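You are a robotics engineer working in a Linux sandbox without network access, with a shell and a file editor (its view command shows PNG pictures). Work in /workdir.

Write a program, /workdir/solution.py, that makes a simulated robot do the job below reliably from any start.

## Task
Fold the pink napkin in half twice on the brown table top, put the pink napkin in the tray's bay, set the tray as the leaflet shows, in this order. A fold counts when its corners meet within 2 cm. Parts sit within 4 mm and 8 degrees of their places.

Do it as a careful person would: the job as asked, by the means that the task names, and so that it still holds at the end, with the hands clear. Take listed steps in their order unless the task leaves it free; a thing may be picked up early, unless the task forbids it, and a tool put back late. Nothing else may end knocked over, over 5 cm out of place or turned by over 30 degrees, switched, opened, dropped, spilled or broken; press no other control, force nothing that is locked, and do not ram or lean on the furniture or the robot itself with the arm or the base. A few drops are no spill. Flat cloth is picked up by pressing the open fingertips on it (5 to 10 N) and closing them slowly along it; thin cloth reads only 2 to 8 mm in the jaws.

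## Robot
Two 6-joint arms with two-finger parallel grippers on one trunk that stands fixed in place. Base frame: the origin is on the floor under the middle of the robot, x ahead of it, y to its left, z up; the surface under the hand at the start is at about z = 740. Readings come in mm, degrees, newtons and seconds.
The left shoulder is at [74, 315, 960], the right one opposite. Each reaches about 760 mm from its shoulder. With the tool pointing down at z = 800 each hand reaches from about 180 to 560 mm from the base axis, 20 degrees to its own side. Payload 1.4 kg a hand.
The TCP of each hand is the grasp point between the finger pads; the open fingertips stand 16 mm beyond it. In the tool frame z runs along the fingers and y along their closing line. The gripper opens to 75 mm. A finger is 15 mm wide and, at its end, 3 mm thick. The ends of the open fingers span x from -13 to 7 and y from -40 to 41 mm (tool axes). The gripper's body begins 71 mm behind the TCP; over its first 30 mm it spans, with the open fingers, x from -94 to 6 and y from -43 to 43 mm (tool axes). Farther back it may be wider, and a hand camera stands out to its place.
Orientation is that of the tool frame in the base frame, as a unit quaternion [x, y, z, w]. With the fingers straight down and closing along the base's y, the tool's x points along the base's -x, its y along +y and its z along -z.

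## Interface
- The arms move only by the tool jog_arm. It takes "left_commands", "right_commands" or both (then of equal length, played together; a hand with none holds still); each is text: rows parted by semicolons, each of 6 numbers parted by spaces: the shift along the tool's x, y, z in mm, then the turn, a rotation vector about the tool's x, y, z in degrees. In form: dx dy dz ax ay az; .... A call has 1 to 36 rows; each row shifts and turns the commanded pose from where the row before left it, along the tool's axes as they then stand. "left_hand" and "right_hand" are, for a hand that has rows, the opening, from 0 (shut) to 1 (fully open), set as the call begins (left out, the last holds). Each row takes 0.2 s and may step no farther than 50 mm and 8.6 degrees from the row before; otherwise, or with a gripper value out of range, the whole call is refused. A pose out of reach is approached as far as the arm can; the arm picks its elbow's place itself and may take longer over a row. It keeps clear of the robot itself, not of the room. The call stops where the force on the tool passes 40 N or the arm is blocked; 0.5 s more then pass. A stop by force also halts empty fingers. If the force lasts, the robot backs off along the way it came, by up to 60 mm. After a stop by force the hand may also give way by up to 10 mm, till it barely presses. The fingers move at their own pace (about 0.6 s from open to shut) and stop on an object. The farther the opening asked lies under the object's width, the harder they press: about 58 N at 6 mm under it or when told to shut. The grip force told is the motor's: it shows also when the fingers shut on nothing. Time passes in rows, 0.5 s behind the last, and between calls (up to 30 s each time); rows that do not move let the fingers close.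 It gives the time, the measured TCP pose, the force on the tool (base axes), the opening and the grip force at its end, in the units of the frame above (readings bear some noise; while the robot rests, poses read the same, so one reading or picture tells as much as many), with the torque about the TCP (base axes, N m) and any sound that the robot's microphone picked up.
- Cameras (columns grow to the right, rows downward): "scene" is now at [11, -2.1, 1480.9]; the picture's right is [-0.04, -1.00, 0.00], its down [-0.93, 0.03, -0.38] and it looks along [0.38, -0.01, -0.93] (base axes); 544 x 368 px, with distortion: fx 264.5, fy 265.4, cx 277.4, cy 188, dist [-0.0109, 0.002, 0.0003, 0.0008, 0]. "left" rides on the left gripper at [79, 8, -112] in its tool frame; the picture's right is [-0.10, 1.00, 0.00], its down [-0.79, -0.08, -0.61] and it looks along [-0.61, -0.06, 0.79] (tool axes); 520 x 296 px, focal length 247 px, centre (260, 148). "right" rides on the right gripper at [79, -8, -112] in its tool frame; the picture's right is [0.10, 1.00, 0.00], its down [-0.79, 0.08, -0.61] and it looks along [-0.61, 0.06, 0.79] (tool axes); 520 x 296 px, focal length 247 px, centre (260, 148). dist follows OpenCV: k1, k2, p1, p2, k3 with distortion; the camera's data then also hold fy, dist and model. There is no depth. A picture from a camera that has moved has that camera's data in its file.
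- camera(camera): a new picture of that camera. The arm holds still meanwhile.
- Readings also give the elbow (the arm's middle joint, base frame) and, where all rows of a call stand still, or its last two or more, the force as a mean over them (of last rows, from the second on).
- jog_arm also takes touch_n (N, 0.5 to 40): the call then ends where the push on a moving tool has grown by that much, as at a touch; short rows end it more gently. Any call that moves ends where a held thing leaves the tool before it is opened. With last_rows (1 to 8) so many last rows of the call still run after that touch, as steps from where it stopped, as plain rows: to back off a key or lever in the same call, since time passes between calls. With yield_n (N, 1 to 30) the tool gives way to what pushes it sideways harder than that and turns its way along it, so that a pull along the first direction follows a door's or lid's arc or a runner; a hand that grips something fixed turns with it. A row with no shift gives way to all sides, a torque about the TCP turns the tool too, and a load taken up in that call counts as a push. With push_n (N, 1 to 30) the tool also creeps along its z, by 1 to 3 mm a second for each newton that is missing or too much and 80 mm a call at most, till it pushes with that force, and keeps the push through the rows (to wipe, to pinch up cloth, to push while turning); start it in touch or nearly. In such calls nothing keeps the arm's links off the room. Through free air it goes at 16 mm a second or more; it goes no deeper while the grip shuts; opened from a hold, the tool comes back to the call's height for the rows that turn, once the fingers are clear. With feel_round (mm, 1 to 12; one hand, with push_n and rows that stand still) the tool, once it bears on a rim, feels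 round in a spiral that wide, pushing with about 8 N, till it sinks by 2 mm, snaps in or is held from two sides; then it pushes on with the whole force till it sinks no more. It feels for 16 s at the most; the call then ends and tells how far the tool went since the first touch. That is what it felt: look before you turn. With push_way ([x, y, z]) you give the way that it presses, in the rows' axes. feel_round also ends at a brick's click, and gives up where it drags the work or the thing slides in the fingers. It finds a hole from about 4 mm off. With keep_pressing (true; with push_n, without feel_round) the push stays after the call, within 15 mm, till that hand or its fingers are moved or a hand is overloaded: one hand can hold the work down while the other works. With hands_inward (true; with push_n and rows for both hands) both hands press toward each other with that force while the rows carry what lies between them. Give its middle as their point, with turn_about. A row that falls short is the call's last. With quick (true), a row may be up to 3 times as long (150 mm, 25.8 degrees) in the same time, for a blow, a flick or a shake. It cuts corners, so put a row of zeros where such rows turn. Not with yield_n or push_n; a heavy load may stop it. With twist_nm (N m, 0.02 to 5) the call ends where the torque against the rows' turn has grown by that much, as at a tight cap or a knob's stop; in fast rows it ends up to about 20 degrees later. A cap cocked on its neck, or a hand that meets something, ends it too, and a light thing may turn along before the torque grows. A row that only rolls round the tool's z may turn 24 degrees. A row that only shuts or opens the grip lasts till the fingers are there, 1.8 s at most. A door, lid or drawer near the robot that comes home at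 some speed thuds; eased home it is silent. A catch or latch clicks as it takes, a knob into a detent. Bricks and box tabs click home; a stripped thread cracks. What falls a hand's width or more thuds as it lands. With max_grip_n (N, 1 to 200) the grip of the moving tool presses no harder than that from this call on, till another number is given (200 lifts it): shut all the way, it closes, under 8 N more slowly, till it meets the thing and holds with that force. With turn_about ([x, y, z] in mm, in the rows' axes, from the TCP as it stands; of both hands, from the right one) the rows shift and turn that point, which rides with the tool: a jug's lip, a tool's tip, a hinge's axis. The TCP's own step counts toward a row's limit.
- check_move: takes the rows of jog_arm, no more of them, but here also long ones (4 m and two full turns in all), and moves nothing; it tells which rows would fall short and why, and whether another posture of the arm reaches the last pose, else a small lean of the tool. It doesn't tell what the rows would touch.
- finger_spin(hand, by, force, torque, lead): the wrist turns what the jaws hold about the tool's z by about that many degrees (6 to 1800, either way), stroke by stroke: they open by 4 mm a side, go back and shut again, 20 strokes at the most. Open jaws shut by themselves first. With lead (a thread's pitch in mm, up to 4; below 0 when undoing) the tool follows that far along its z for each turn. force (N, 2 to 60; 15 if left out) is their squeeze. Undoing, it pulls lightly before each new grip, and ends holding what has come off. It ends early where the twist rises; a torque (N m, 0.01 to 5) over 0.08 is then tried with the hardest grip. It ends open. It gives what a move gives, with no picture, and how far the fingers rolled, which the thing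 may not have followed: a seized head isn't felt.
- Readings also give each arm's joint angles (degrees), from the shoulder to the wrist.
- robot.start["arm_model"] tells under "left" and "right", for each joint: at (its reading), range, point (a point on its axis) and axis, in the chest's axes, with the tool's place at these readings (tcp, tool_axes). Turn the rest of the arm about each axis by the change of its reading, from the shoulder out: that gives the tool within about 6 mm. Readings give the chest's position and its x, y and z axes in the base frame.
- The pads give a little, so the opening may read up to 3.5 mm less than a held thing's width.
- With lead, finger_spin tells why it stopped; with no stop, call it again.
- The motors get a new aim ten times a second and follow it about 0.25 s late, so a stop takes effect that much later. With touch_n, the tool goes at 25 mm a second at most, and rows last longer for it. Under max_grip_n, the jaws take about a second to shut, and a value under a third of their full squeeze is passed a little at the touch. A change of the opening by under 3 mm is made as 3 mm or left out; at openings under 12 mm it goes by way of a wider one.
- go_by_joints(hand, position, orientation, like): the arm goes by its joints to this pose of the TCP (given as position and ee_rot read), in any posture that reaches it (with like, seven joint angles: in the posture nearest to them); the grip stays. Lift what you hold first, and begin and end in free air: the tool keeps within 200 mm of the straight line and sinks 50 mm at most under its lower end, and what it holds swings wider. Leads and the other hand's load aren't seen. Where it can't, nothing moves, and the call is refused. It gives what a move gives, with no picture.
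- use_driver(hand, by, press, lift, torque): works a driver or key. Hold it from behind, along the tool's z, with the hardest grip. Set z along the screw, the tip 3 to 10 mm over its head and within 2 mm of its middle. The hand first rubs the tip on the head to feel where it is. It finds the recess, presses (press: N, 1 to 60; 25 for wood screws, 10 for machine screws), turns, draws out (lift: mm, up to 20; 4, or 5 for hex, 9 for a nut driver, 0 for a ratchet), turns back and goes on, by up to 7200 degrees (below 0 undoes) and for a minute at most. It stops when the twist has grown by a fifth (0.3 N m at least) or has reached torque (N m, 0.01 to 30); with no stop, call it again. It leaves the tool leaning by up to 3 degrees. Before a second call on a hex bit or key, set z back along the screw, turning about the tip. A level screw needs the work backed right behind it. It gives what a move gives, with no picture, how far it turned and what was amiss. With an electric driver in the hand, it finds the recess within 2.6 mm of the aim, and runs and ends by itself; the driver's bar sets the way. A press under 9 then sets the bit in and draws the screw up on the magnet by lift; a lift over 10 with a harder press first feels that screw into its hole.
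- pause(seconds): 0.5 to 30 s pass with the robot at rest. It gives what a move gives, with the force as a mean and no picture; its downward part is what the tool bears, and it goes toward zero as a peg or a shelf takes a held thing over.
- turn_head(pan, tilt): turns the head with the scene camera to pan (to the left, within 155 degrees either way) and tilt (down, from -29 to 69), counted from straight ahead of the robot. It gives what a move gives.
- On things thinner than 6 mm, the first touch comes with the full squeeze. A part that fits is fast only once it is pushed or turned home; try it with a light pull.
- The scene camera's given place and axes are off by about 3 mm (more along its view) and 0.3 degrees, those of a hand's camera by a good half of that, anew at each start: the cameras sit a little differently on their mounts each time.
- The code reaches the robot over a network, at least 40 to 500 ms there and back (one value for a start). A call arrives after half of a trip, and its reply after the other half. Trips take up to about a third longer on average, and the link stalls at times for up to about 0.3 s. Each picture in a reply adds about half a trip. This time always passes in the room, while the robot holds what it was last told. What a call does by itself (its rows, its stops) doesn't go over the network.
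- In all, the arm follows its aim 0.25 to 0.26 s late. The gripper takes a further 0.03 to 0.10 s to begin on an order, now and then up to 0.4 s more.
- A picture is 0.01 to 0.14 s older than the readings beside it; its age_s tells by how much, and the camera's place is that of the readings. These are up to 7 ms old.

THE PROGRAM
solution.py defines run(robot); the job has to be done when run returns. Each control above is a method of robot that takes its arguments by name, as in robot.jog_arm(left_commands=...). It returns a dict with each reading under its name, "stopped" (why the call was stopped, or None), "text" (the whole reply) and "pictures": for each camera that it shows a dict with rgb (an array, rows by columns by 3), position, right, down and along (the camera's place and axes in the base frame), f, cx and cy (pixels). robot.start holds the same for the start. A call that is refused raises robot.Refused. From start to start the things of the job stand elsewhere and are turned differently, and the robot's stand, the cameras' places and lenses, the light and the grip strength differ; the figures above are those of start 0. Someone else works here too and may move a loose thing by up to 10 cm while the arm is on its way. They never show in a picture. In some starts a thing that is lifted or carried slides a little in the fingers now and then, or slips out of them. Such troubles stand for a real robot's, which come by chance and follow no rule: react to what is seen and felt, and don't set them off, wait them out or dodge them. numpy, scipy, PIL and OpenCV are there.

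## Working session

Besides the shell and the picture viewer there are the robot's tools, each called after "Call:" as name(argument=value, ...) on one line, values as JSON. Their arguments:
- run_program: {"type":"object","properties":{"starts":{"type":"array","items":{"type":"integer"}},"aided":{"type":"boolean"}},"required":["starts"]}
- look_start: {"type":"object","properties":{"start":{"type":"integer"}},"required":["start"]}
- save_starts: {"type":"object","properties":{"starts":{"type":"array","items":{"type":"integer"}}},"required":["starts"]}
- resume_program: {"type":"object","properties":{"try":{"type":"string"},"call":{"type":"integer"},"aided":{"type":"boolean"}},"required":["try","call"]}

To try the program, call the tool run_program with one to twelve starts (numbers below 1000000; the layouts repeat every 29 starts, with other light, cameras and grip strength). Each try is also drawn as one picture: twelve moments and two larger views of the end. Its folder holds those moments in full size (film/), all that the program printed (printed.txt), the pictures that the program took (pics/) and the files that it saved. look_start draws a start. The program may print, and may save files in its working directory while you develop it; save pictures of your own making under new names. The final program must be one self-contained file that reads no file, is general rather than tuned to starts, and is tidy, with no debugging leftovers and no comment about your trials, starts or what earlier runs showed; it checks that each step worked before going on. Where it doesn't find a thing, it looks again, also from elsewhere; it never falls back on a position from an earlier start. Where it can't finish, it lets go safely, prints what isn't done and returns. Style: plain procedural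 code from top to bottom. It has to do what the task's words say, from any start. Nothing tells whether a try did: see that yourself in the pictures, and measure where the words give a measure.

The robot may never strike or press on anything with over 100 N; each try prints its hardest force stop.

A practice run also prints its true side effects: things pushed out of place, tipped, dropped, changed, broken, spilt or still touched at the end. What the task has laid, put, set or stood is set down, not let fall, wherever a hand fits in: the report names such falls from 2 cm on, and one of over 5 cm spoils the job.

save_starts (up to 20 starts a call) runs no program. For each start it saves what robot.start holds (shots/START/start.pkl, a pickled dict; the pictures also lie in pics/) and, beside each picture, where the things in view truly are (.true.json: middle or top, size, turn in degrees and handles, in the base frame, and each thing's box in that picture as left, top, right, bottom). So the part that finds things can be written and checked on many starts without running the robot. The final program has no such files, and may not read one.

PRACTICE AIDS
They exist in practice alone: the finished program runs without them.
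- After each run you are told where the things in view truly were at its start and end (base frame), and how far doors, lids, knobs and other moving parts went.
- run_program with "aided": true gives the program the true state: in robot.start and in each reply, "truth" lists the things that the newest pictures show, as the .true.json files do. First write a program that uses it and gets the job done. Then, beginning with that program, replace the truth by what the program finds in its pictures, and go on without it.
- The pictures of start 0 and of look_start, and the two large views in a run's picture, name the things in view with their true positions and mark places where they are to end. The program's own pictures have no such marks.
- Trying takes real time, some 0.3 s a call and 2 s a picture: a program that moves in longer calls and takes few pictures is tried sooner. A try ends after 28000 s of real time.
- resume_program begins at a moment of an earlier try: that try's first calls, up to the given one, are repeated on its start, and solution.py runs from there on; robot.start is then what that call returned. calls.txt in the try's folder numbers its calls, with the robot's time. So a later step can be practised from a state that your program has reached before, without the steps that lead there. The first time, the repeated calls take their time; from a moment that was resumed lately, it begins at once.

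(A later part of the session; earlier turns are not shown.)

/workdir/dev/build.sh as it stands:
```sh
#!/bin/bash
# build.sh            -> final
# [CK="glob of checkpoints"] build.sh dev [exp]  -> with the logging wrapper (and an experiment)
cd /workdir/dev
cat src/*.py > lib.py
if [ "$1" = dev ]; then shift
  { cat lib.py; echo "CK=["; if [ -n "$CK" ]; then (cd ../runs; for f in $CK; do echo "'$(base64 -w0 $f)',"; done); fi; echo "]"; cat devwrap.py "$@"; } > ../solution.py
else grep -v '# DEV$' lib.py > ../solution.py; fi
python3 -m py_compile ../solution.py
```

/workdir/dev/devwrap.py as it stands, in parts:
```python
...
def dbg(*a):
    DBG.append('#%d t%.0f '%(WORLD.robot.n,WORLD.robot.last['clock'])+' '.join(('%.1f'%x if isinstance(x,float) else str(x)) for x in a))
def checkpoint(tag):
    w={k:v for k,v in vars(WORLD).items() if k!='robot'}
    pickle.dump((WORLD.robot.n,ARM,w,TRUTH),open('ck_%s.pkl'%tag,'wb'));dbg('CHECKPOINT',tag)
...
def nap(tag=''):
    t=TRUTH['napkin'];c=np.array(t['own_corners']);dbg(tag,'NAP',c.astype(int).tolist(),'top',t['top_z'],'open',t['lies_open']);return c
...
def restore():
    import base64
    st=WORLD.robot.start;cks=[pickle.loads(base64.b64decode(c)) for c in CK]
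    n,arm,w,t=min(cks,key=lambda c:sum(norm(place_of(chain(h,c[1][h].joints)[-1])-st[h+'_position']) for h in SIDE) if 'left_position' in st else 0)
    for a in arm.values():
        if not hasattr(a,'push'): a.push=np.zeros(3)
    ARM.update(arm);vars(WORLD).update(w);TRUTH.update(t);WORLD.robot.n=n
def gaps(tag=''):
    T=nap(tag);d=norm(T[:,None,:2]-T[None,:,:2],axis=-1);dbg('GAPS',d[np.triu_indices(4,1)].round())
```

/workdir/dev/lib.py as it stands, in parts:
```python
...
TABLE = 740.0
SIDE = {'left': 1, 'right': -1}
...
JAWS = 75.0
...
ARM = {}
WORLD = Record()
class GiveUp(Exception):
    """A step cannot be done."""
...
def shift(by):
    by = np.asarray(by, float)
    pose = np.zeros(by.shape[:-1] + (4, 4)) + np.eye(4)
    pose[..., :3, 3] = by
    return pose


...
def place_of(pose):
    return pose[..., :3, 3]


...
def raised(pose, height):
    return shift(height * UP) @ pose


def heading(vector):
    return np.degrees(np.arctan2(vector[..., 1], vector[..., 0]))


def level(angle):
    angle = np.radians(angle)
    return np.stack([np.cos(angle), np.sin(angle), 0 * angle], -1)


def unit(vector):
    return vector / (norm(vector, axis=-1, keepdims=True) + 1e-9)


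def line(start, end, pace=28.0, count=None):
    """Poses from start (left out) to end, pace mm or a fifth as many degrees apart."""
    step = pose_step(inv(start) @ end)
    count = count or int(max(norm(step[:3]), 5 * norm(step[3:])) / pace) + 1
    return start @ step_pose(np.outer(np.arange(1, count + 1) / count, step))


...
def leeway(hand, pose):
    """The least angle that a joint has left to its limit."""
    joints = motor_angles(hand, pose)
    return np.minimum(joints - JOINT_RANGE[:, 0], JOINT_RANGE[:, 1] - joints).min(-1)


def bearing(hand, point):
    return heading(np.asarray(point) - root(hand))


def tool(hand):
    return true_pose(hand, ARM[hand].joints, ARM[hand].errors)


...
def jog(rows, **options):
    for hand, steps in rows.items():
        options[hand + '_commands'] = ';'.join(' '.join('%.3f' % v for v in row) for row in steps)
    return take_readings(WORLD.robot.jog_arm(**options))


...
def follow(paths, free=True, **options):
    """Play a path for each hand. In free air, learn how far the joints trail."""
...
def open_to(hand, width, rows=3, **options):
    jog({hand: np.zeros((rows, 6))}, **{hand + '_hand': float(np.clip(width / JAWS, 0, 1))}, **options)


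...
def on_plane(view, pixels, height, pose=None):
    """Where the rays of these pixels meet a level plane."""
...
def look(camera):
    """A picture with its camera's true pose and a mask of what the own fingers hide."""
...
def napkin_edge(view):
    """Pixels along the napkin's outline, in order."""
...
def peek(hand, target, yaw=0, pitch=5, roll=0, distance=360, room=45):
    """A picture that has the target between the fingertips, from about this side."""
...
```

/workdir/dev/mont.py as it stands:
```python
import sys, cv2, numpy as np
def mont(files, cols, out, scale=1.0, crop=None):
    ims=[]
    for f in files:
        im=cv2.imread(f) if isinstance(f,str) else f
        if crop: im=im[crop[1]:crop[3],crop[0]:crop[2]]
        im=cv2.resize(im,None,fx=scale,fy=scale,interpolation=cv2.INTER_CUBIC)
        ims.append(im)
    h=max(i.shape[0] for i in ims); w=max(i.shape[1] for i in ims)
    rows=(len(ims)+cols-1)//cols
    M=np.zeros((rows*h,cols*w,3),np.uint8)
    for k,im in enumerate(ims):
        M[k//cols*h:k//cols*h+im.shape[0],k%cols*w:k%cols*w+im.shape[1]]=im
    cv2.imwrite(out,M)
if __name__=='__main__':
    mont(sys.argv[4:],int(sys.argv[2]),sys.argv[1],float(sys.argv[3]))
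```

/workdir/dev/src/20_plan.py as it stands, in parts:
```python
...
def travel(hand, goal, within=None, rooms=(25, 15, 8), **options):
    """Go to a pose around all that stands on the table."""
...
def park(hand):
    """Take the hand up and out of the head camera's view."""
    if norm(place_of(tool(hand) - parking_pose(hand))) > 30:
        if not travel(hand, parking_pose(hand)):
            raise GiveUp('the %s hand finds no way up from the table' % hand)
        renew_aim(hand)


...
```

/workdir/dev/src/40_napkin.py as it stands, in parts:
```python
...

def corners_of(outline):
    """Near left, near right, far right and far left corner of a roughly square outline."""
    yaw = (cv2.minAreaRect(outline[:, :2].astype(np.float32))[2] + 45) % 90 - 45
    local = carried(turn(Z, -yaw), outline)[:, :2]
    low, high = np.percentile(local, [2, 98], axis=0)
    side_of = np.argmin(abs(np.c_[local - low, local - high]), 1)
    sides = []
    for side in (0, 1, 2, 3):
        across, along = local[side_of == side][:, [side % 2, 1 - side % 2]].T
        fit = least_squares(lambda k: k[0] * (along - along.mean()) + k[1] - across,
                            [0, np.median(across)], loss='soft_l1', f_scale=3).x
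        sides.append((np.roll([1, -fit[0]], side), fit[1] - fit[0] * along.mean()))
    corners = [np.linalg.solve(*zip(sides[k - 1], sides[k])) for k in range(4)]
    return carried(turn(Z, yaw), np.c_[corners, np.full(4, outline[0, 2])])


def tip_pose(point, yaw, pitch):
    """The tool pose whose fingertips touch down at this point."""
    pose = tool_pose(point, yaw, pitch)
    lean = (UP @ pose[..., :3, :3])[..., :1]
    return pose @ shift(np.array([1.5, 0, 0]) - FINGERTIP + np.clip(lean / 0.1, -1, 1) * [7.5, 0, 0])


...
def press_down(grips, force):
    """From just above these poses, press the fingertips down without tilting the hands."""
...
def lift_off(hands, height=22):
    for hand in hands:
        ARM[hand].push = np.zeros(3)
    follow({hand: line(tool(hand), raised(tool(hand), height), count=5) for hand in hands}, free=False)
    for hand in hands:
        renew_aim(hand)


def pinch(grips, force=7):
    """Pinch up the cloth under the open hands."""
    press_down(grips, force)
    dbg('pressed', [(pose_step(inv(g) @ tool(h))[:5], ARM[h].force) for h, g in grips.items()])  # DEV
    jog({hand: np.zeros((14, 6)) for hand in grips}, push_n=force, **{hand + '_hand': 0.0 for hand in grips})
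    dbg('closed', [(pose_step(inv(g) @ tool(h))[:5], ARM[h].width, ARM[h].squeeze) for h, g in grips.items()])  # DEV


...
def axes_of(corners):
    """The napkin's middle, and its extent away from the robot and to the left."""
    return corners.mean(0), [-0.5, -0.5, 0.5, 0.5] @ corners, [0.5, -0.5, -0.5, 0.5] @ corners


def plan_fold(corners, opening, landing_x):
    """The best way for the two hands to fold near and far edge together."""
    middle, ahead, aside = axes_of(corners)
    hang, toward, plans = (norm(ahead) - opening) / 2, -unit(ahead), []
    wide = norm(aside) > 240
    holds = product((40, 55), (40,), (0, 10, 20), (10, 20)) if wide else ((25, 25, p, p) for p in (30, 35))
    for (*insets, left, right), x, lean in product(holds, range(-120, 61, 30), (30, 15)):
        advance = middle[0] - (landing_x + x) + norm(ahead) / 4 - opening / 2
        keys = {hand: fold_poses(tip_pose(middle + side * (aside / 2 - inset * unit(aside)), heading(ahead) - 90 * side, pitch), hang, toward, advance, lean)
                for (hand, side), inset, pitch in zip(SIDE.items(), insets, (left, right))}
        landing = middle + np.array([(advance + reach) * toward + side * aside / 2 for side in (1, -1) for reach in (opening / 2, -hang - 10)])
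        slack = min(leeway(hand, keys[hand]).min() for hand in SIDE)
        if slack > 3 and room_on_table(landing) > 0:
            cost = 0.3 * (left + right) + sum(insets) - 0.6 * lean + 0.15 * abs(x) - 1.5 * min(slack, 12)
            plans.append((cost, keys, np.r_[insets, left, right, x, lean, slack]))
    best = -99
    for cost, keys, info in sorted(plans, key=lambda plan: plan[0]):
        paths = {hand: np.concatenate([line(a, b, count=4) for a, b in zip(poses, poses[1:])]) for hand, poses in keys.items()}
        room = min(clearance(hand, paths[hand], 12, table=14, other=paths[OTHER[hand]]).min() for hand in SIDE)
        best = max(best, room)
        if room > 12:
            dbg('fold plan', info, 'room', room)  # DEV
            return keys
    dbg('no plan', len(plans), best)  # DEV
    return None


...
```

View /workdir/dev/m.png

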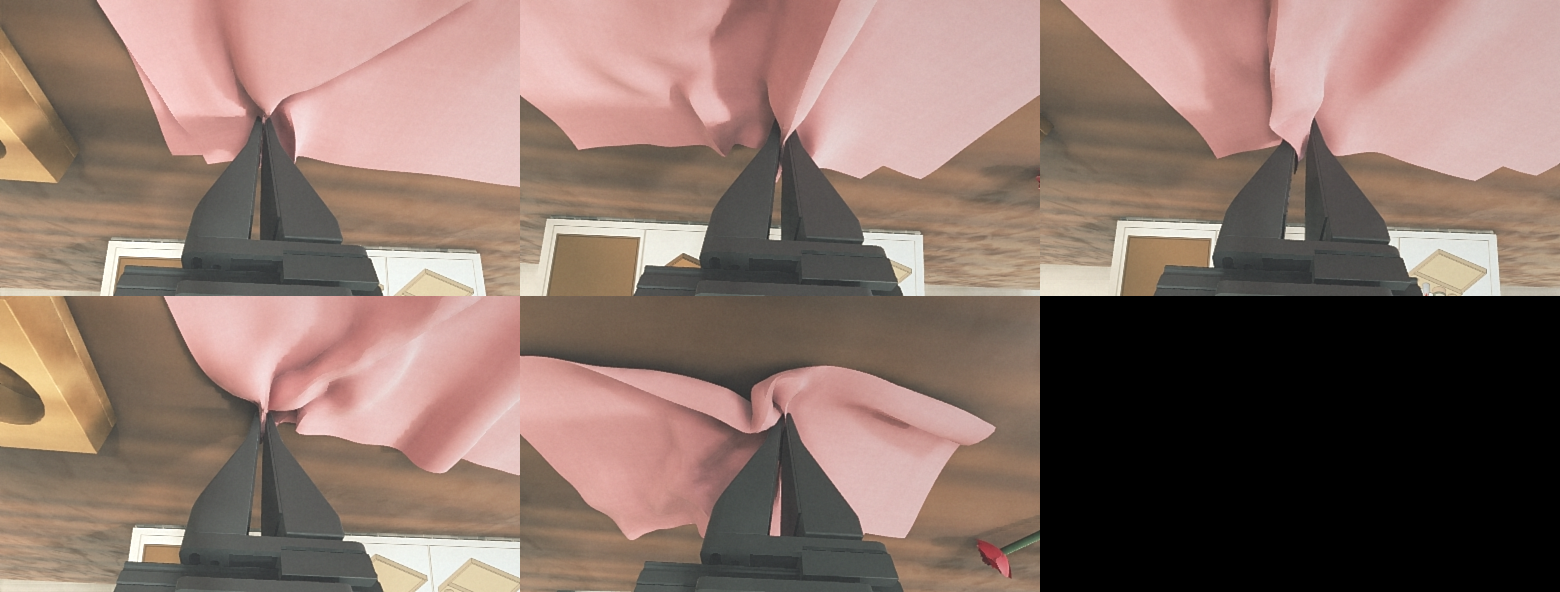

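```bash
cd /workdir/dev; python3 - <<'E'
s=open('src/40_napkin.py').read()
old=s[s.index("def corners_of"):s.index("def tip_pose")]
new='''def corners_of(outline):
    """Near left, near right, far right and far left corner of an oblong outline."""
    yaw = (cv2.minAreaRect(outline[:, :2].astype(np.float32))[2] + 45) % 90 - 45
    return outline[(outline @ level(yaw + np.array([135, -135, -45, 45])).T).argmax(0)]


'''
s=s.replace(old,new)
s=s.replace("product((40, 55), (40,), (0, 10, 20), (10, 20)) if wide","product((25, 40, 55), (25,), (0, 10, 20), (0, 10, 20)) if wide")
open('src/40_napkin.py','w').write(s)
E
cat > x6.py <<'E'

def seen():
    C=corners_of(on_plane(*(lambda v:(v,napkin_edge(v)))(look('scene')),TABLE+2));dbg('seen',C[:,:2].round().tolist());C[:,2]=TABLE+1;return C
def approach(G,w):
    for h,g in G.items():
        open_to(h,w)
        if not travel(h,raised(g,28),within=2): raise GiveUp('no way')
def lens(): c=np.array(TRUTH['napkin']['own_corners']);return np.array([norm(c[k]-c[k-1]) for k in (1,3,0,2)]).round()
def fold(C,w,x,force=7):
    K=plan_fold(C,w,x)
    if K is None: WORLD.things=[];K=plan_fold(C,w,x)
    G={h:k[0] for h,k in K.items()};approach(G,w);pinch(G,force);dbg('lens near far left right',lens());lift_off(G,12)
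    for h in G: look(h)
    if min(ARM[h].width for h in G)<.8: raise GiveUp('pinch')
    out=2*unit(place_of(G['left']-G['right']));K={h:shift(SIDE[h]*out)@k for h,k in K.items()}
    follow({h:np.concatenate([line(tool(h),k[1],count=14),line(k[1],k[2],count=10)]) for h,k in K.items()});nap('hang');look('left')
    follow({h:line(k[2],k[3],count=24) for h,k in K.items()})
    jog({h:np.zeros((3,6)) for h in G},**{h+'_hand':16/JAWS for h in G})
    follow({h:np.concatenate([line(k[3],k[4],count=6),line(k[4],k[5],count=4)]) for h,k in K.items()})
    for h in G: park(h)
    gaps('folded')
def slide(h,a,b,w=75,force=7):
    approach({h:a},w);press_down({h:a},force)
    follow({h:raised(line(a,b,12),-2)},free=False);lift_off([h]);park(h);gaps('slid')
def quarter(xs):
    for _ in range(3):
        m,ahead,aside=axes_of(seen());long=max(ahead,aside,key=norm);a=(heading(long)+90)%180-90
        to=np.array([xs,WORLD.tray[1,3]+132+150,m[2]])
        if abs(a)<10 and abs(m[0]-xs)<25: return
        h='right' if m[1]<0 else 'left';b=bearing(h,m)
        p=[p for p in range(0,41,5) if min(leeway(h,tip_pose(q,b+y,p)) for y in (-a/2,a/2) for q in (m,to))>8][0];dbg('turn',h,a,'pitch',p)
        slide(h,tip_pose(m,b+a/2,p),tip_pose(to,b-a/2,p))
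def body(robot):
    restore()
    xs=WORLD.table_front+180
    fold(seen(),30,xs);checkpoint('fold1')
    quarter(xs);checkpoint('turned')
    fold(seen(),75,WORLD.tray[0,3]-35,9);checkpoint('fold2');m,_,_=axes_of(seen())
    peek('right',m,0,5,0,260,30);park('right')
E
ls ../runs/013*/ck_cal.pkl; grep -h CHECKP ../runs/013*/dbg.txt; CK="01[34]*/ck_cal.pkl" ./build.sh dev x6.py
```

```text
../runs/013_start18/ck_cal.pkl
../runs/013_start20/ck_cal.pkl
../runs/013_start21/ck_cal.pkl
../runs/013_start24/ck_cal.pkl
#41 t93 CHECKPOINT cal
#139 t267 CHECKPOINT fold1
#41 t88 CHECKPOINT cal
#41 t83 CHECKPOINT cal
#114 t217 CHECKPOINT fold1
#41 t86 CHECKPOINT cal
```

Call:
resume_program(try="014_start2", call=41, aided=true)

```text
start 2: the program ran to its end; ended at 118 s after 15 calls; force stops 0; side effects: toast napkin is still touched; picture: runs/022_start2/film.png
truly, at the start (base frame, mm): pink napkin middle [458.0, -47.0, 740.0], its own corners [[290.0, 119.0, 741.0], [295.0, -205.0, 741.0], [618.0, -205.0, 742.0], [613.0, 117.0, 741.0]], 100% lying open; brown table top top [640.0, -50.0, 740.0], turned -90.0 degrees; tray's bay top [415.0, -375.0, 748.0], turned -90.0 degrees; toasting flute middle [422.0, 195.0, 799.0], turned 22.0 degrees; copper bottle sleeve middle [312.0, 185.0, 762.0], turned -170.0 degrees; slim vase middle [331.0, 293.0, 782.0], turned 145.0 degrees; toasting flute middle [482.0, 460.0, 799.0], turned -135.0 degrees; small sparkling wine bottle middle [583.0, 229.0, 832.0], turned 134.0 degrees; silk rose middle [473.0, 407.0, 749.0], turned -99.0 degrees; rose block middle [460.0, 335.0, 761.0], turned -90.0 degrees; oak toast tray middle [450.0, -375.0, 754.0], turned -90.0 degrees
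truly, at the end (base frame, mm): pink napkin middle [460.0, -52.0, 741.0], its own corners [[293.0, 110.0, 741.0], [327.0, -212.0, 741.0], [598.0, -218.0, 742.0], [613.0, 105.0, 741.0]], 95% lying open; brown table top top [640.0, -50.0, 740.0], turned -90.0 degrees; toasting flute middle [422.0, 195.0, 799.0], turned 22.0 degrees; copper bottle sleeve middle [312.0, 185.0, 762.0], turned -170.0 degrees; slim vase middle [331.0, 293.0, 782.0], turned 145.0 degrees; toasting flute middle [482.0, 460.0, 799.0], turned -135.0 degrees; small sparkling wine bottle middle [583.0, 229.0, 832.0], turned 134.0 degrees; oak toast tray middle [450.0, -375.0, 754.0], turned -90.0 degrees; leaflet middle [853.0, -99.0, 873.0], turned -98.0 degrees
Traceback (most recent call last):
  File "solution.py", line 883, in run
    try: (globals().get('body') or _run)(WORLD.robot)
         ~~~~~~~~~~~~~~~~~~~~~~~~~~~~~~~^^^^^^^^^^^^^
  File "solution.py", line 950, in body
    fold(seen(),30,xs);checkpoint('fold1')
    ~~~~^^^^^^^^^^^^^^
  File "solution.py", line 928, in fold
    if min(ARM[h].width for h in G)<.8: raise GiveUp('pinch')
                                        ^^^^^^^^^^^^^^^^^^^^^
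<run_path>.GiveUp: pinch
```

Call:
resume_program(try="014_start48", call=41, aided=true)

```text
start 48: the program ran to its end; ended at 131 s after 14 calls; force stops 0; side effects: none; picture: runs/023_start48/film.png
truly, at the start (base frame, mm): pink napkin middle [399.0, -110.0, 740.0], its own corners [[238.0, 63.0, 741.0], [229.0, -260.0, 741.0], [551.0, -275.0, 742.0], [561.0, 47.0, 741.0]], 100% lying open; brown table top top [590.0, -100.0, 740.0], turned -90.0 degrees; tray's bay top [365.0, -425.0, 748.0], turned -90.0 degrees; toasting flute middle [309.0, 113.0, 799.0], turned 35.0 degrees; copper bottle sleeve middle [695.0, 143.0, 762.0], turned -71.0 degrees; slim vase middle [494.0, 233.0, 782.0], turned 52.0 degrees; toasting flute middle [458.0, 368.0, 799.0], turned -93.0 degrees; small sparkling wine bottle middle [363.0, 192.0, 832.0], turned 88.0 degrees; silk rose middle [379.0, 351.0, 750.0], turned 76.0 degrees; rose block middle [388.0, 309.0, 761.0], turned -87.0 degrees; oak toast tray middle [400.0, -425.0, 754.0], turned -90.0 degrees
truly, at the end (base frame, mm): pink napkin middle [399.0, -109.0, 740.0], its own corners [[242.0, 64.0, 741.0], [231.0, -259.0, 741.0], [546.0, -276.0, 743.0], [557.0, 47.0, 741.0]], 100% lying open; brown table top top [590.0, -100.0, 740.0], turned -90.0 degrees; tray's bay top [365.0, -425.0, 748.0], turned -90.0 degrees; toasting flute middle [309.0, 113.0, 799.0], turned 35.0 degrees; copper bottle sleeve middle [695.0, 143.0, 762.0], turned -71.0 degrees; slim vase middle [494.0, 233.0, 782.0], turned 52.0 degrees; toasting flute middle [458.0, 368.0, 799.0], turned -93.0 degrees; small sparkling wine bottle middle [411.0, 83.0, 766.0], turned 24.0 degrees; oak toast tray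 middle [400.0, -425.0, 754.0], turned -90.0 degrees; leaflet middle [786.0, -233.0, 873.0], turned -89.0 degrees
Traceback (most recent call last):
  File "solution.py", line 883, in run
    try: (globals().get('body') or _run)(WORLD.robot)
         ~~~~~~~~~~~~~~~~~~~~~~~~~~~~~~~^^^^^^^^^^^^^
  File "solution.py", line 950, in body
    fold(seen(),30,xs);checkpoint('fold1')
    ~~~~^^^^^^^^^^^^^^
  File "solution.py", line 928, in fold
    if min(ARM[h].width for h in G)<.8: raise GiveUp('pinch')
                                        ^^^^^^^^^^^^^^^^^^^^^
<run_path>.GiveUp: pinch
```

```bash
cd /workdir/runs; cat 02[23]*/dbg.txt | sed 's/array//g'; cd ../dev;  python3 mont.py m.png 4 .75 $(ls ../runs/022_*/pics/*.png | tail -12) $(ls ../runs/023_*/pics/*.png | tail -12)
```

```text
#42 t83 seen [[294.0, 122.0], [296.0, -201.0], [618.0, -199.0], [614.0, 118.0]]
#42 t83 fold plan [25.  25.   0.   0.  60.  30.  25.4] room 15.7
#50 t106 pressed [(([ 1. ,  1.3,  2.6, -0.2, -0.1]), ([ 1. , -1.2,  7.2])), (([-2.1, -0.3,  2.2,  0.2, -0.5]), ([1.4, 0.1, 7.8]))]
#51 t114 closed [(([ 1.1, -1. ,  2.9,  0.5, -0.2]), 1.4, 3.1), (([-1.8,  1. ,  2. , -0.2, -0.2]), 1.4, 60.0)]
#51 t114 lens near far left right [324. 323. 316. 273.]
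#52 t116 STOPPED stopped in row 5 (left hand): the held thing left the tool; the commanded pose is now the measured one {}
#42 t93 seen [[240.0, 61.0], [236.0, -259.0], [557.0, -268.0], [565.0, 48.0]]
#42 t93 no plan 198 10.2
#42 t93 fold plan [25.  25.   0.   0.  30.  30.  14.5] room 17.5
#49 t117 pressed [(([ 0.4, -0.6,  3.6,  0.3,  0.2]), ([-1.1,  0.7,  5.7])), (([ 0.1,  0.7,  2.7, -0.4, -0.6]), ([-2. ,  0.1,  9.4]))]
#50 t126 closed [(([ 0.5, -0.8,  3.7,  0.6,  0.5]), 0.0, 42.5), (([-0.4, -0.5,  2.8,  0. , -0.1]), 0.7, 1.5)]
#50 t126 lens near far left right [323. 323. 314. 314.]
```

View /workdir/dev/m.png

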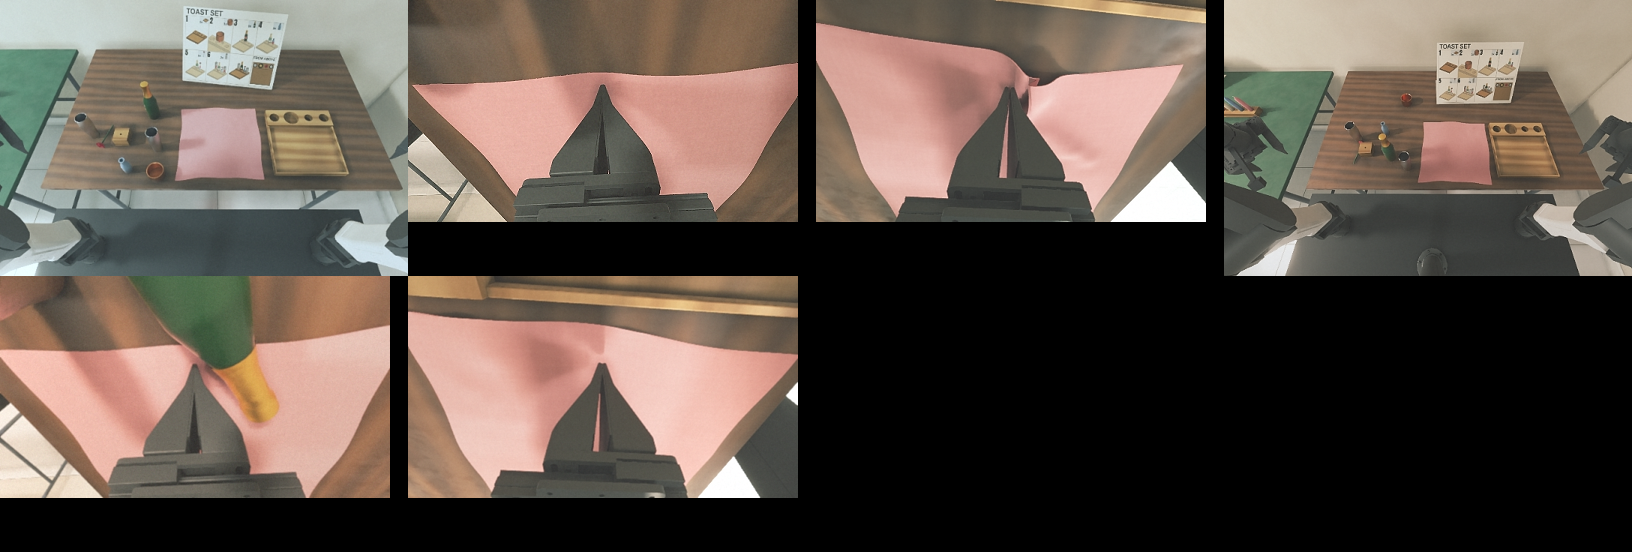

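```bash
cd /workdir/dev; ls -la . src; cat build.sh; cat src/10_core.py
```

```text
.:
total 2328
drwxr-xr-x 3 agent agent   4096 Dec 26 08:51 .
drwxr-xr-x 8 agent agent   4096 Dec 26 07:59 ..
-rw-r--r-- 1 agent agent   1311 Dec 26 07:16 boxcal.py
-rwxr-xr-x 1 agent agent    465 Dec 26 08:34 build.sh
-rw-r--r-- 1 agent agent  87813 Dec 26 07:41 cal.pkl
-rw-r--r-- 1 agent agent   2015 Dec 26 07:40 cal.py
-rw-r--r-- 1 agent agent   1695 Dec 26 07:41 cal2.py
-rw-r--r-- 1 agent agent   4025 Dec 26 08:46 devwrap.py
-rw-r--r-- 1 agent agent   1436 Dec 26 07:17 e1.py
-rw-r--r-- 1 agent agent   1130 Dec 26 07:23 e2.py
-rw-r--r-- 1 agent agent   1993 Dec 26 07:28 e3.py
-rw-r--r-- 1 agent agent   1767 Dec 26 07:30 e4.py
-rw-r--r-- 1 agent agent   1531 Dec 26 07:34 e5.py
-rw-r--r-- 1 agent agent   1059 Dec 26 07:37 e6.py
-rw-r--r-- 1 agent agent    765 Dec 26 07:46 e7.py
-rw-r--r-- 1 agent agent   3140 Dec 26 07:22 ef.py
-rw-r--r-- 1 agent agent 616169 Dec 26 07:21 g_left.png
-rw-r--r-- 1 agent agent 671519 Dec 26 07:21 g_right.png
-rw-r--r-- 1 agent agent   4278 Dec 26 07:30 head.py
-rw-r--r-- 1 agent agent   2147 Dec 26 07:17 kin.py
-rw-r--r-- 1 agent agent    853 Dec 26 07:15 kin0.py
-rw-r--r-- 1 agent agent   1444 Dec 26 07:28 lg.py
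-rw-r--r-- 1 agent agent  37321 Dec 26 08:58 lib.py
-rw-r--r-- 1 agent agent 803969 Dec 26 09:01 m.png
-rw-r--r-- 1 agent agent    691 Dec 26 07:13 mont.py
-rw-r--r-- 1 agent agent   1981 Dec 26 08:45 off.py
drwxr-xr-x 2 agent agent   4096 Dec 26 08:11 src
-rw-r--r-- 1 agent agent    818 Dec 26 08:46 t.py
-rw-r--r-- 1 agent agent    505 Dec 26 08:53 t2.py
-rw-r--r-- 1 agent agent    637 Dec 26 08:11 t_cal.py
-rw-r--r-- 1 agent agent   1626 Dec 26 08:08 t_cal2.py
-rw-r--r-- 1 agent agent    809 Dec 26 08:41 t_gap.py
-rw-r--r-- 1 agent agent    983 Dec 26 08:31 t_k.py
-rw-r--r-- 1 agent agent    500 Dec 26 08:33 t_k2.py
-rw-r--r-- 1 agent agent    915 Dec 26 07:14 tab.py
-rw-r--r-- 1 agent agent    825 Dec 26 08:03 x1.py
-rw-r--r-- 1 agent agent   2432 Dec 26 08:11 x2.py
-rw-r--r-- 1 agent agent   3811 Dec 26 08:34 x3.py
-rw-r--r-- 1 agent agent   1491 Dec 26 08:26 x4.py
-rw-r--r-- 1 agent agent    538 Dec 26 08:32 x5.py
-rw-r--r-- 1 agent agent   2154 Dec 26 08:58 x6.py
-rw-r--r-- 1 agent agent   1066 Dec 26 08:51 x7.py

src:
total 60
drwxr-xr-x 2 agent agent  4096 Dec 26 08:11 .
drwxr-xr-x 3 agent agent  4096 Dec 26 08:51 ..
-rw-r--r-- 1 agent agent 10114 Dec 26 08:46 10_core.py
-rw-r--r-- 1 agent agent  8615 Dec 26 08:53 20_plan.py
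-rw-r--r-- 1 agent agent  8453 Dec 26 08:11 30_vision.py
-rw-r--r-- 1 agent agent  5020 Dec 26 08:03 34_find.py
-rw-r--r-- 1 agent agent  5119 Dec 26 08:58 40_napkin.py
#!/bin/bash
# build.sh            -> final
# [CK="glob of checkpoints"] build.sh dev [exp]  -> with the logging wrapper (and an experiment)
cd /workdir/dev
cat src/*.py > lib.py
if [ "$1" = dev ]; then shift
  { cat lib.py; echo "CK=["; if [ -n "$CK" ]; then (cd ../runs; for f in $CK; do echo "'$(base64 -w0 $f)',"; done); fi; echo "]"; cat devwrap.py "$@"; } > ../solution.py
else grep -v '# DEV$' lib.py > ../solution.py; fi
python3 -m py_compile ../solution.py
"""Fold the napkin twice, lay it in the tray's bay, then set the tray as the leaflet shows.

Lengths are in mm and angles in degrees. A pose is a 4 x 4 matrix in the base frame.
"""
from itertools import product
from types import SimpleNamespace as Record

import cv2
import numpy as np
from numpy.linalg import inv, norm
from scipy.ndimage import map_coordinates
from scipy.optimize import least_squares
from scipy.spatial.transform import Rotation

TABLE = 740.0
SIDE = {'left': 1, 'right': -1}
OTHER = {'left': 'right', 'right': 'left'}
X, Y, Z = 0, 1, 2
UP = np.array([0.0, 0.0, 1.0])
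JAWS = 75.0
FINGERTIP = np.array([0.0, 0.0, 16.0])
CAMERA = np.array([79.0, 0.0, -112.0])
JOINT_STIFFNESS = np.array([1.4, 1.4, 1.4, 0.19, 0.19, 0.19])  # N m a degree
JOINT_RANGE = np.array([[-148, 173], [-88, 118], [22, 175], [-88, 88], [2, 178], [-118, 118]])

ARM = {}
WORLD = Record()


class GiveUp(Exception):
    """A step cannot be done."""


# ---------------------------------------------------------------- poses

def shift(by):
    by = np.asarray(by, float)
    pose = np.zeros(by.shape[:-1] + (4, 4)) + np.eye(4)
    pose[..., :3, 3] = by
    return pose


def turn(axis, angle):
    angle = np.radians(angle)
    i, j = (axis + 1) % 3, (axis + 2) % 3
    pose = np.zeros(np.shape(angle) + (4, 4)) + np.eye(4)
    pose[..., i, i] = pose[..., j, j] = np.cos(angle)
    pose[..., j, i] = np.sin(angle)
    pose[..., i, j] = -np.sin(angle)
    return pose


def step_pose(step):
    """The pose of a shift and a rotation vector."""
    pose = shift(step[..., :3])
    pose[..., :3, :3] = Rotation.from_rotvec(np.radians(step[..., 3:])).as_matrix()
    return pose


def pose_step(pose):
    return np.r_[pose[:3, 3], np.degrees(Rotation.from_matrix(pose[:3, :3]).as_rotvec())]


def tool_pose(point, yaw, pitch, roll=0.0):
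    """Fingers down, then swung forward by pitch toward the heading yaw."""
    return shift(point) @ turn(Z, yaw) @ turn(Y, 180 - np.asarray(pitch)) @ turn(Z, roll)


def place_of(pose):
    return pose[..., :3, 3]


def carried(pose, points):
    return points @ np.swapaxes(pose[..., :3, :3], -1, -2) + pose[..., None, :3, 3]


def raised(pose, height):
    return shift(height * UP) @ pose


def heading(vector):
    return np.degrees(np.arctan2(vector[..., 1], vector[..., 0]))


def level(angle):
    angle = np.radians(angle)
    return np.stack([np.cos(angle), np.sin(angle), 0 * angle], -1)


def unit(vector):
    return vector / (norm(vector, axis=-1, keepdims=True) + 1e-9)


def line(start, end, pace=28.0, count=None):
    """Poses from start (left out) to end, pace mm or a fifth as many degrees apart."""
    step = pose_step(inv(start) @ end)
    count = count or int(max(norm(step[:3]), 5 * norm(step[3:])) / pace) + 1
    return start @ step_pose(np.outer(np.arange(1, count + 1) / count, step))


def lines(poses, pace=28.0):
    return np.concatenate([line(a, b, pace) for a, b in zip(poses, poses[1:])])


# ---------------------------------------------------------------- kinematics

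def root(hand):
    return np.array([60.0, 300.0 * SIDE[hand], 960.0])


def chain(hand, joints):
    """Poses of elbow, wrist, knuckle and tool."""
    side, q = SIDE[hand], np.moveaxis(joints, -1, 0)
    shoulder = shift(root(hand)) @ turn(Z, -side * q[0]) @ shift([20, 0, 0])
    elbow = shoulder @ turn(Y, q[1]) @ shift([0, 0, 264])
    wrist = elbow @ turn(Y, q[2] - 90) @ shift([245, 0, 60])
    knuckle = wrist @ turn(Y, q[3]) @ shift([74, 0, 0])
    flange = knuckle @ turn(Z, side * (q[4] - 90)) @ turn(X, -side * q[5])
    return elbow, wrist, knuckle, flange @ shift([166.3, 0, -44]) @ turn(Y, 90)


def joints_for(hand, pose):
    """Joint angles of a tool pose; out of reach, the elbow's angle leaves its range."""
    side = SIDE[hand]
    knuckle = place_of(pose @ shift([-44, 0, -166.3])) - root(hand)
    yaw = heading(knuckle)
    flange = turn(Z, -yaw) @ pose @ turn(Y, -90)
    swing = np.degrees(np.arcsin(np.clip(flange[..., 1, 0], -1, 1)))
    dip = np.arctan2(-flange[..., 2, 0], flange[..., 0, 0])
    roll = np.degrees(np.arctan2(-flange[..., 1, 2], flange[..., 1, 1]))
    out = norm(knuckle[..., :2], axis=-1) - 20 - 74 * np.cos(dip)
    up = knuckle[..., 2] + 74 * np.sin(dip)
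    upper, fore, span = 264.0, np.hypot(245, 60), np.hypot(out, up)
    lift = np.arccos(np.clip((upper ** 2 + span ** 2 - fore ** 2) / (2 * upper * span), -1, 1))
    bend = np.arccos(np.clip((span ** 2 - upper ** 2 - fore ** 2) / (2 * upper * fore), -1, 1))
    shoulder = np.degrees(np.arctan2(out, up) - lift)
    elbow = np.degrees(bend + np.arctan2(60, 245))
    wrist = np.degrees(dip) - shoulder - elbow + 90
    return np.stack([-side * yaw, shoulder, elbow, wrist, 90 + side * swing, -side * roll], -1)


def motor_angles(hand, pose):
    """What the motors read when the tool truly has this pose."""
    errors = ARM[hand].errors
    return joints_for(hand, shift(-errors[6:9]) @ pose) - errors[:6]


def true_pose(hand, joints, errors):
    return shift(errors[6:9]) @ chain(hand, joints + errors[:6])[-1]


def leeway(hand, pose):
    """The least angle that a joint has left to its limit."""
    joints = motor_angles(hand, pose)
    return np.minimum(joints - JOINT_RANGE[:, 0], JOINT_RANGE[:, 1] - joints).min(-1)


def bearing(hand, point):
    return heading(np.asarray(point) - root(hand))


def tool(hand):
    return true_pose(hand, ARM[hand].joints, ARM[hand].errors)


# ---------------------------------------------------------------- motion

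def start_arms(reply):
    """errors: joint offsets, shift of the arm's root and shift of its camera on the mount.

    aim is the commanded pose. The joints trail it by sag, and by play against their way.
    push is the force that the hand is to exert.
    """
    for hand in SIDE:
        ARM[hand] = Record(errors=np.zeros(12), sag=np.zeros(6), way=np.zeros(6), push=np.zeros(3),
                           load=None, play=np.array([0.25, 0.7, 0.5, 0.45, 0.45, 0.3]))
    take_readings(reply)
    for hand, arm in ARM.items():
        arm.aim = chain(hand, arm.joints)[-1]


def take_readings(reply):
    for hand, arm in ARM.items():
        pose = shift(reply[hand + '_position'])
        pose[:3, :3] = Rotation.from_quat(reply[hand + '_ee_rot']).as_matrix()
        arm.joints = joints_for(hand, pose)
        arm.width = reply[hand + '_gripper_width']
        arm.squeeze = reply[hand + '_grasp_force']
        arm.force = np.array(reply[hand + '_ft_force'])
    return reply


def jog(rows, **options):
    for hand, steps in rows.items():
        options[hand + '_commands'] = ';'.join(' '.join('%.3f' % v for v in row) for row in steps)
    return take_readings(WORLD.robot.jog_arm(**options))


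def lead_for(hand, joints, force):
    """How far the soft joints must be led for the fingertips to push with this force."""
    places = place_of(chain(hand, joints + 0.01 * np.eye(7, 6))[-1] @ shift(FINGERTIP))
    return (places[:6] - places[6]) @ force / np.radians(10) / JOINT_STIFFNESS


def rows_for(hand, poses):
    """Rows that take the tool through these poses, leading each joint by what it trails."""
    arm, rows = ARM[hand], []
    before = arm.joints
    for joints in motor_angles(hand, poses):
        arm.way = np.where(abs(joints - before) > 0.03, np.sign(joints - before), arm.way)
        lead = arm.sag + arm.play * arm.way + lead_for(hand, joints, arm.push)
        step = pose_step(inv(arm.aim) @ chain(hand, joints + lead)[-1])
        step = (step / max(1, norm(step[:3]) / 49, norm(step[3:]) / 8.4)).round(3)
        arm.aim = arm.aim @ step_pose(step)
        rows.append(step)
        before = joints
    return rows


def follow(paths, free=True, **options):
    """Play a path for each hand. In free air, learn how far the joints trail."""
    count = max(len(path) for path in paths.values()) + 1
    paths = {hand: np.array(path)[np.minimum(np.arange(count), len(path) - 1)]
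             for hand, path in paths.items()}
    for part in np.array_split(np.arange(count), (count + 35) // 36):
        reply = jog({hand: rows_for(hand, path[part]) for hand, path in paths.items()}, **options)
        if reply['stopped']:
            for hand in paths:
                ARM[hand].aim = chain(hand, ARM[hand].joints + ARM[hand].sag)[-1]
            return False
        if 'out of reach' in reply['text']:
            dbg('SHORT', [l for l in reply['text'].split('\n') if 'out of reach' in l])  # DEV
            for hand in paths:
                renew_aim(hand)
            return False
    for hand, path in paths.items():
        arm = ARM[hand]
        miss = np.clip(motor_angles(hand, path[-1]) - arm.joints, -2, 2) * free
        arm.sag = np.clip(arm.sag + 0.8 * miss, -5, 5)
        arm.play = np.clip(arm.play + 0.2 * np.clip(miss, -0.5, 0.5) * arm.way, 0.1, 1.3)
    return True


def settle(goals, within=1.0):
    """Correct the hands until they read their goals."""
    for _ in range(6):
        misses = {hand: pose_step(inv(goal) @ tool(hand)) for hand, goal in goals.items()}
        off = {hand: [goals[hand]] for hand, miss in misses.items()
               if max(norm(miss[:3]), 2.5 * norm(miss[3:])) > within}
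        if not off or not follow(off):
            return


def glide(hand, goal, pace=28.0, within=None, **options):
    """Go straight to a pose."""
    done = follow({hand: line(tool(hand), goal, pace)}, **options)
    if done and within:
        settle({hand: goal}, within)
    return done


def open_to(hand, width, rows=3, **options):
    jog({hand: np.zeros((rows, 6))}, **{hand + '_hand': float(np.clip(width / JAWS, 0, 1))}, **options)


def renew_aim(hand):
    """Calls that press or stop change the commanded pose; set it anew, in free air."""
    arm = ARM[hand]
    aim = chain(hand, arm.joints)[-1]
    try:
        take_readings(WORLD.robot.go_by_joints(
            hand=hand, position=place_of(aim).tolist(), like=np.insert(arm.joints, 2, 0).tolist(),
            orientation=Rotation.from_matrix(aim[:3, :3]).as_quat().tolist()))
    except WORLD.robot.Refused:
        return
    arm.aim, arm.sag = aim, np.zeros(6)
```

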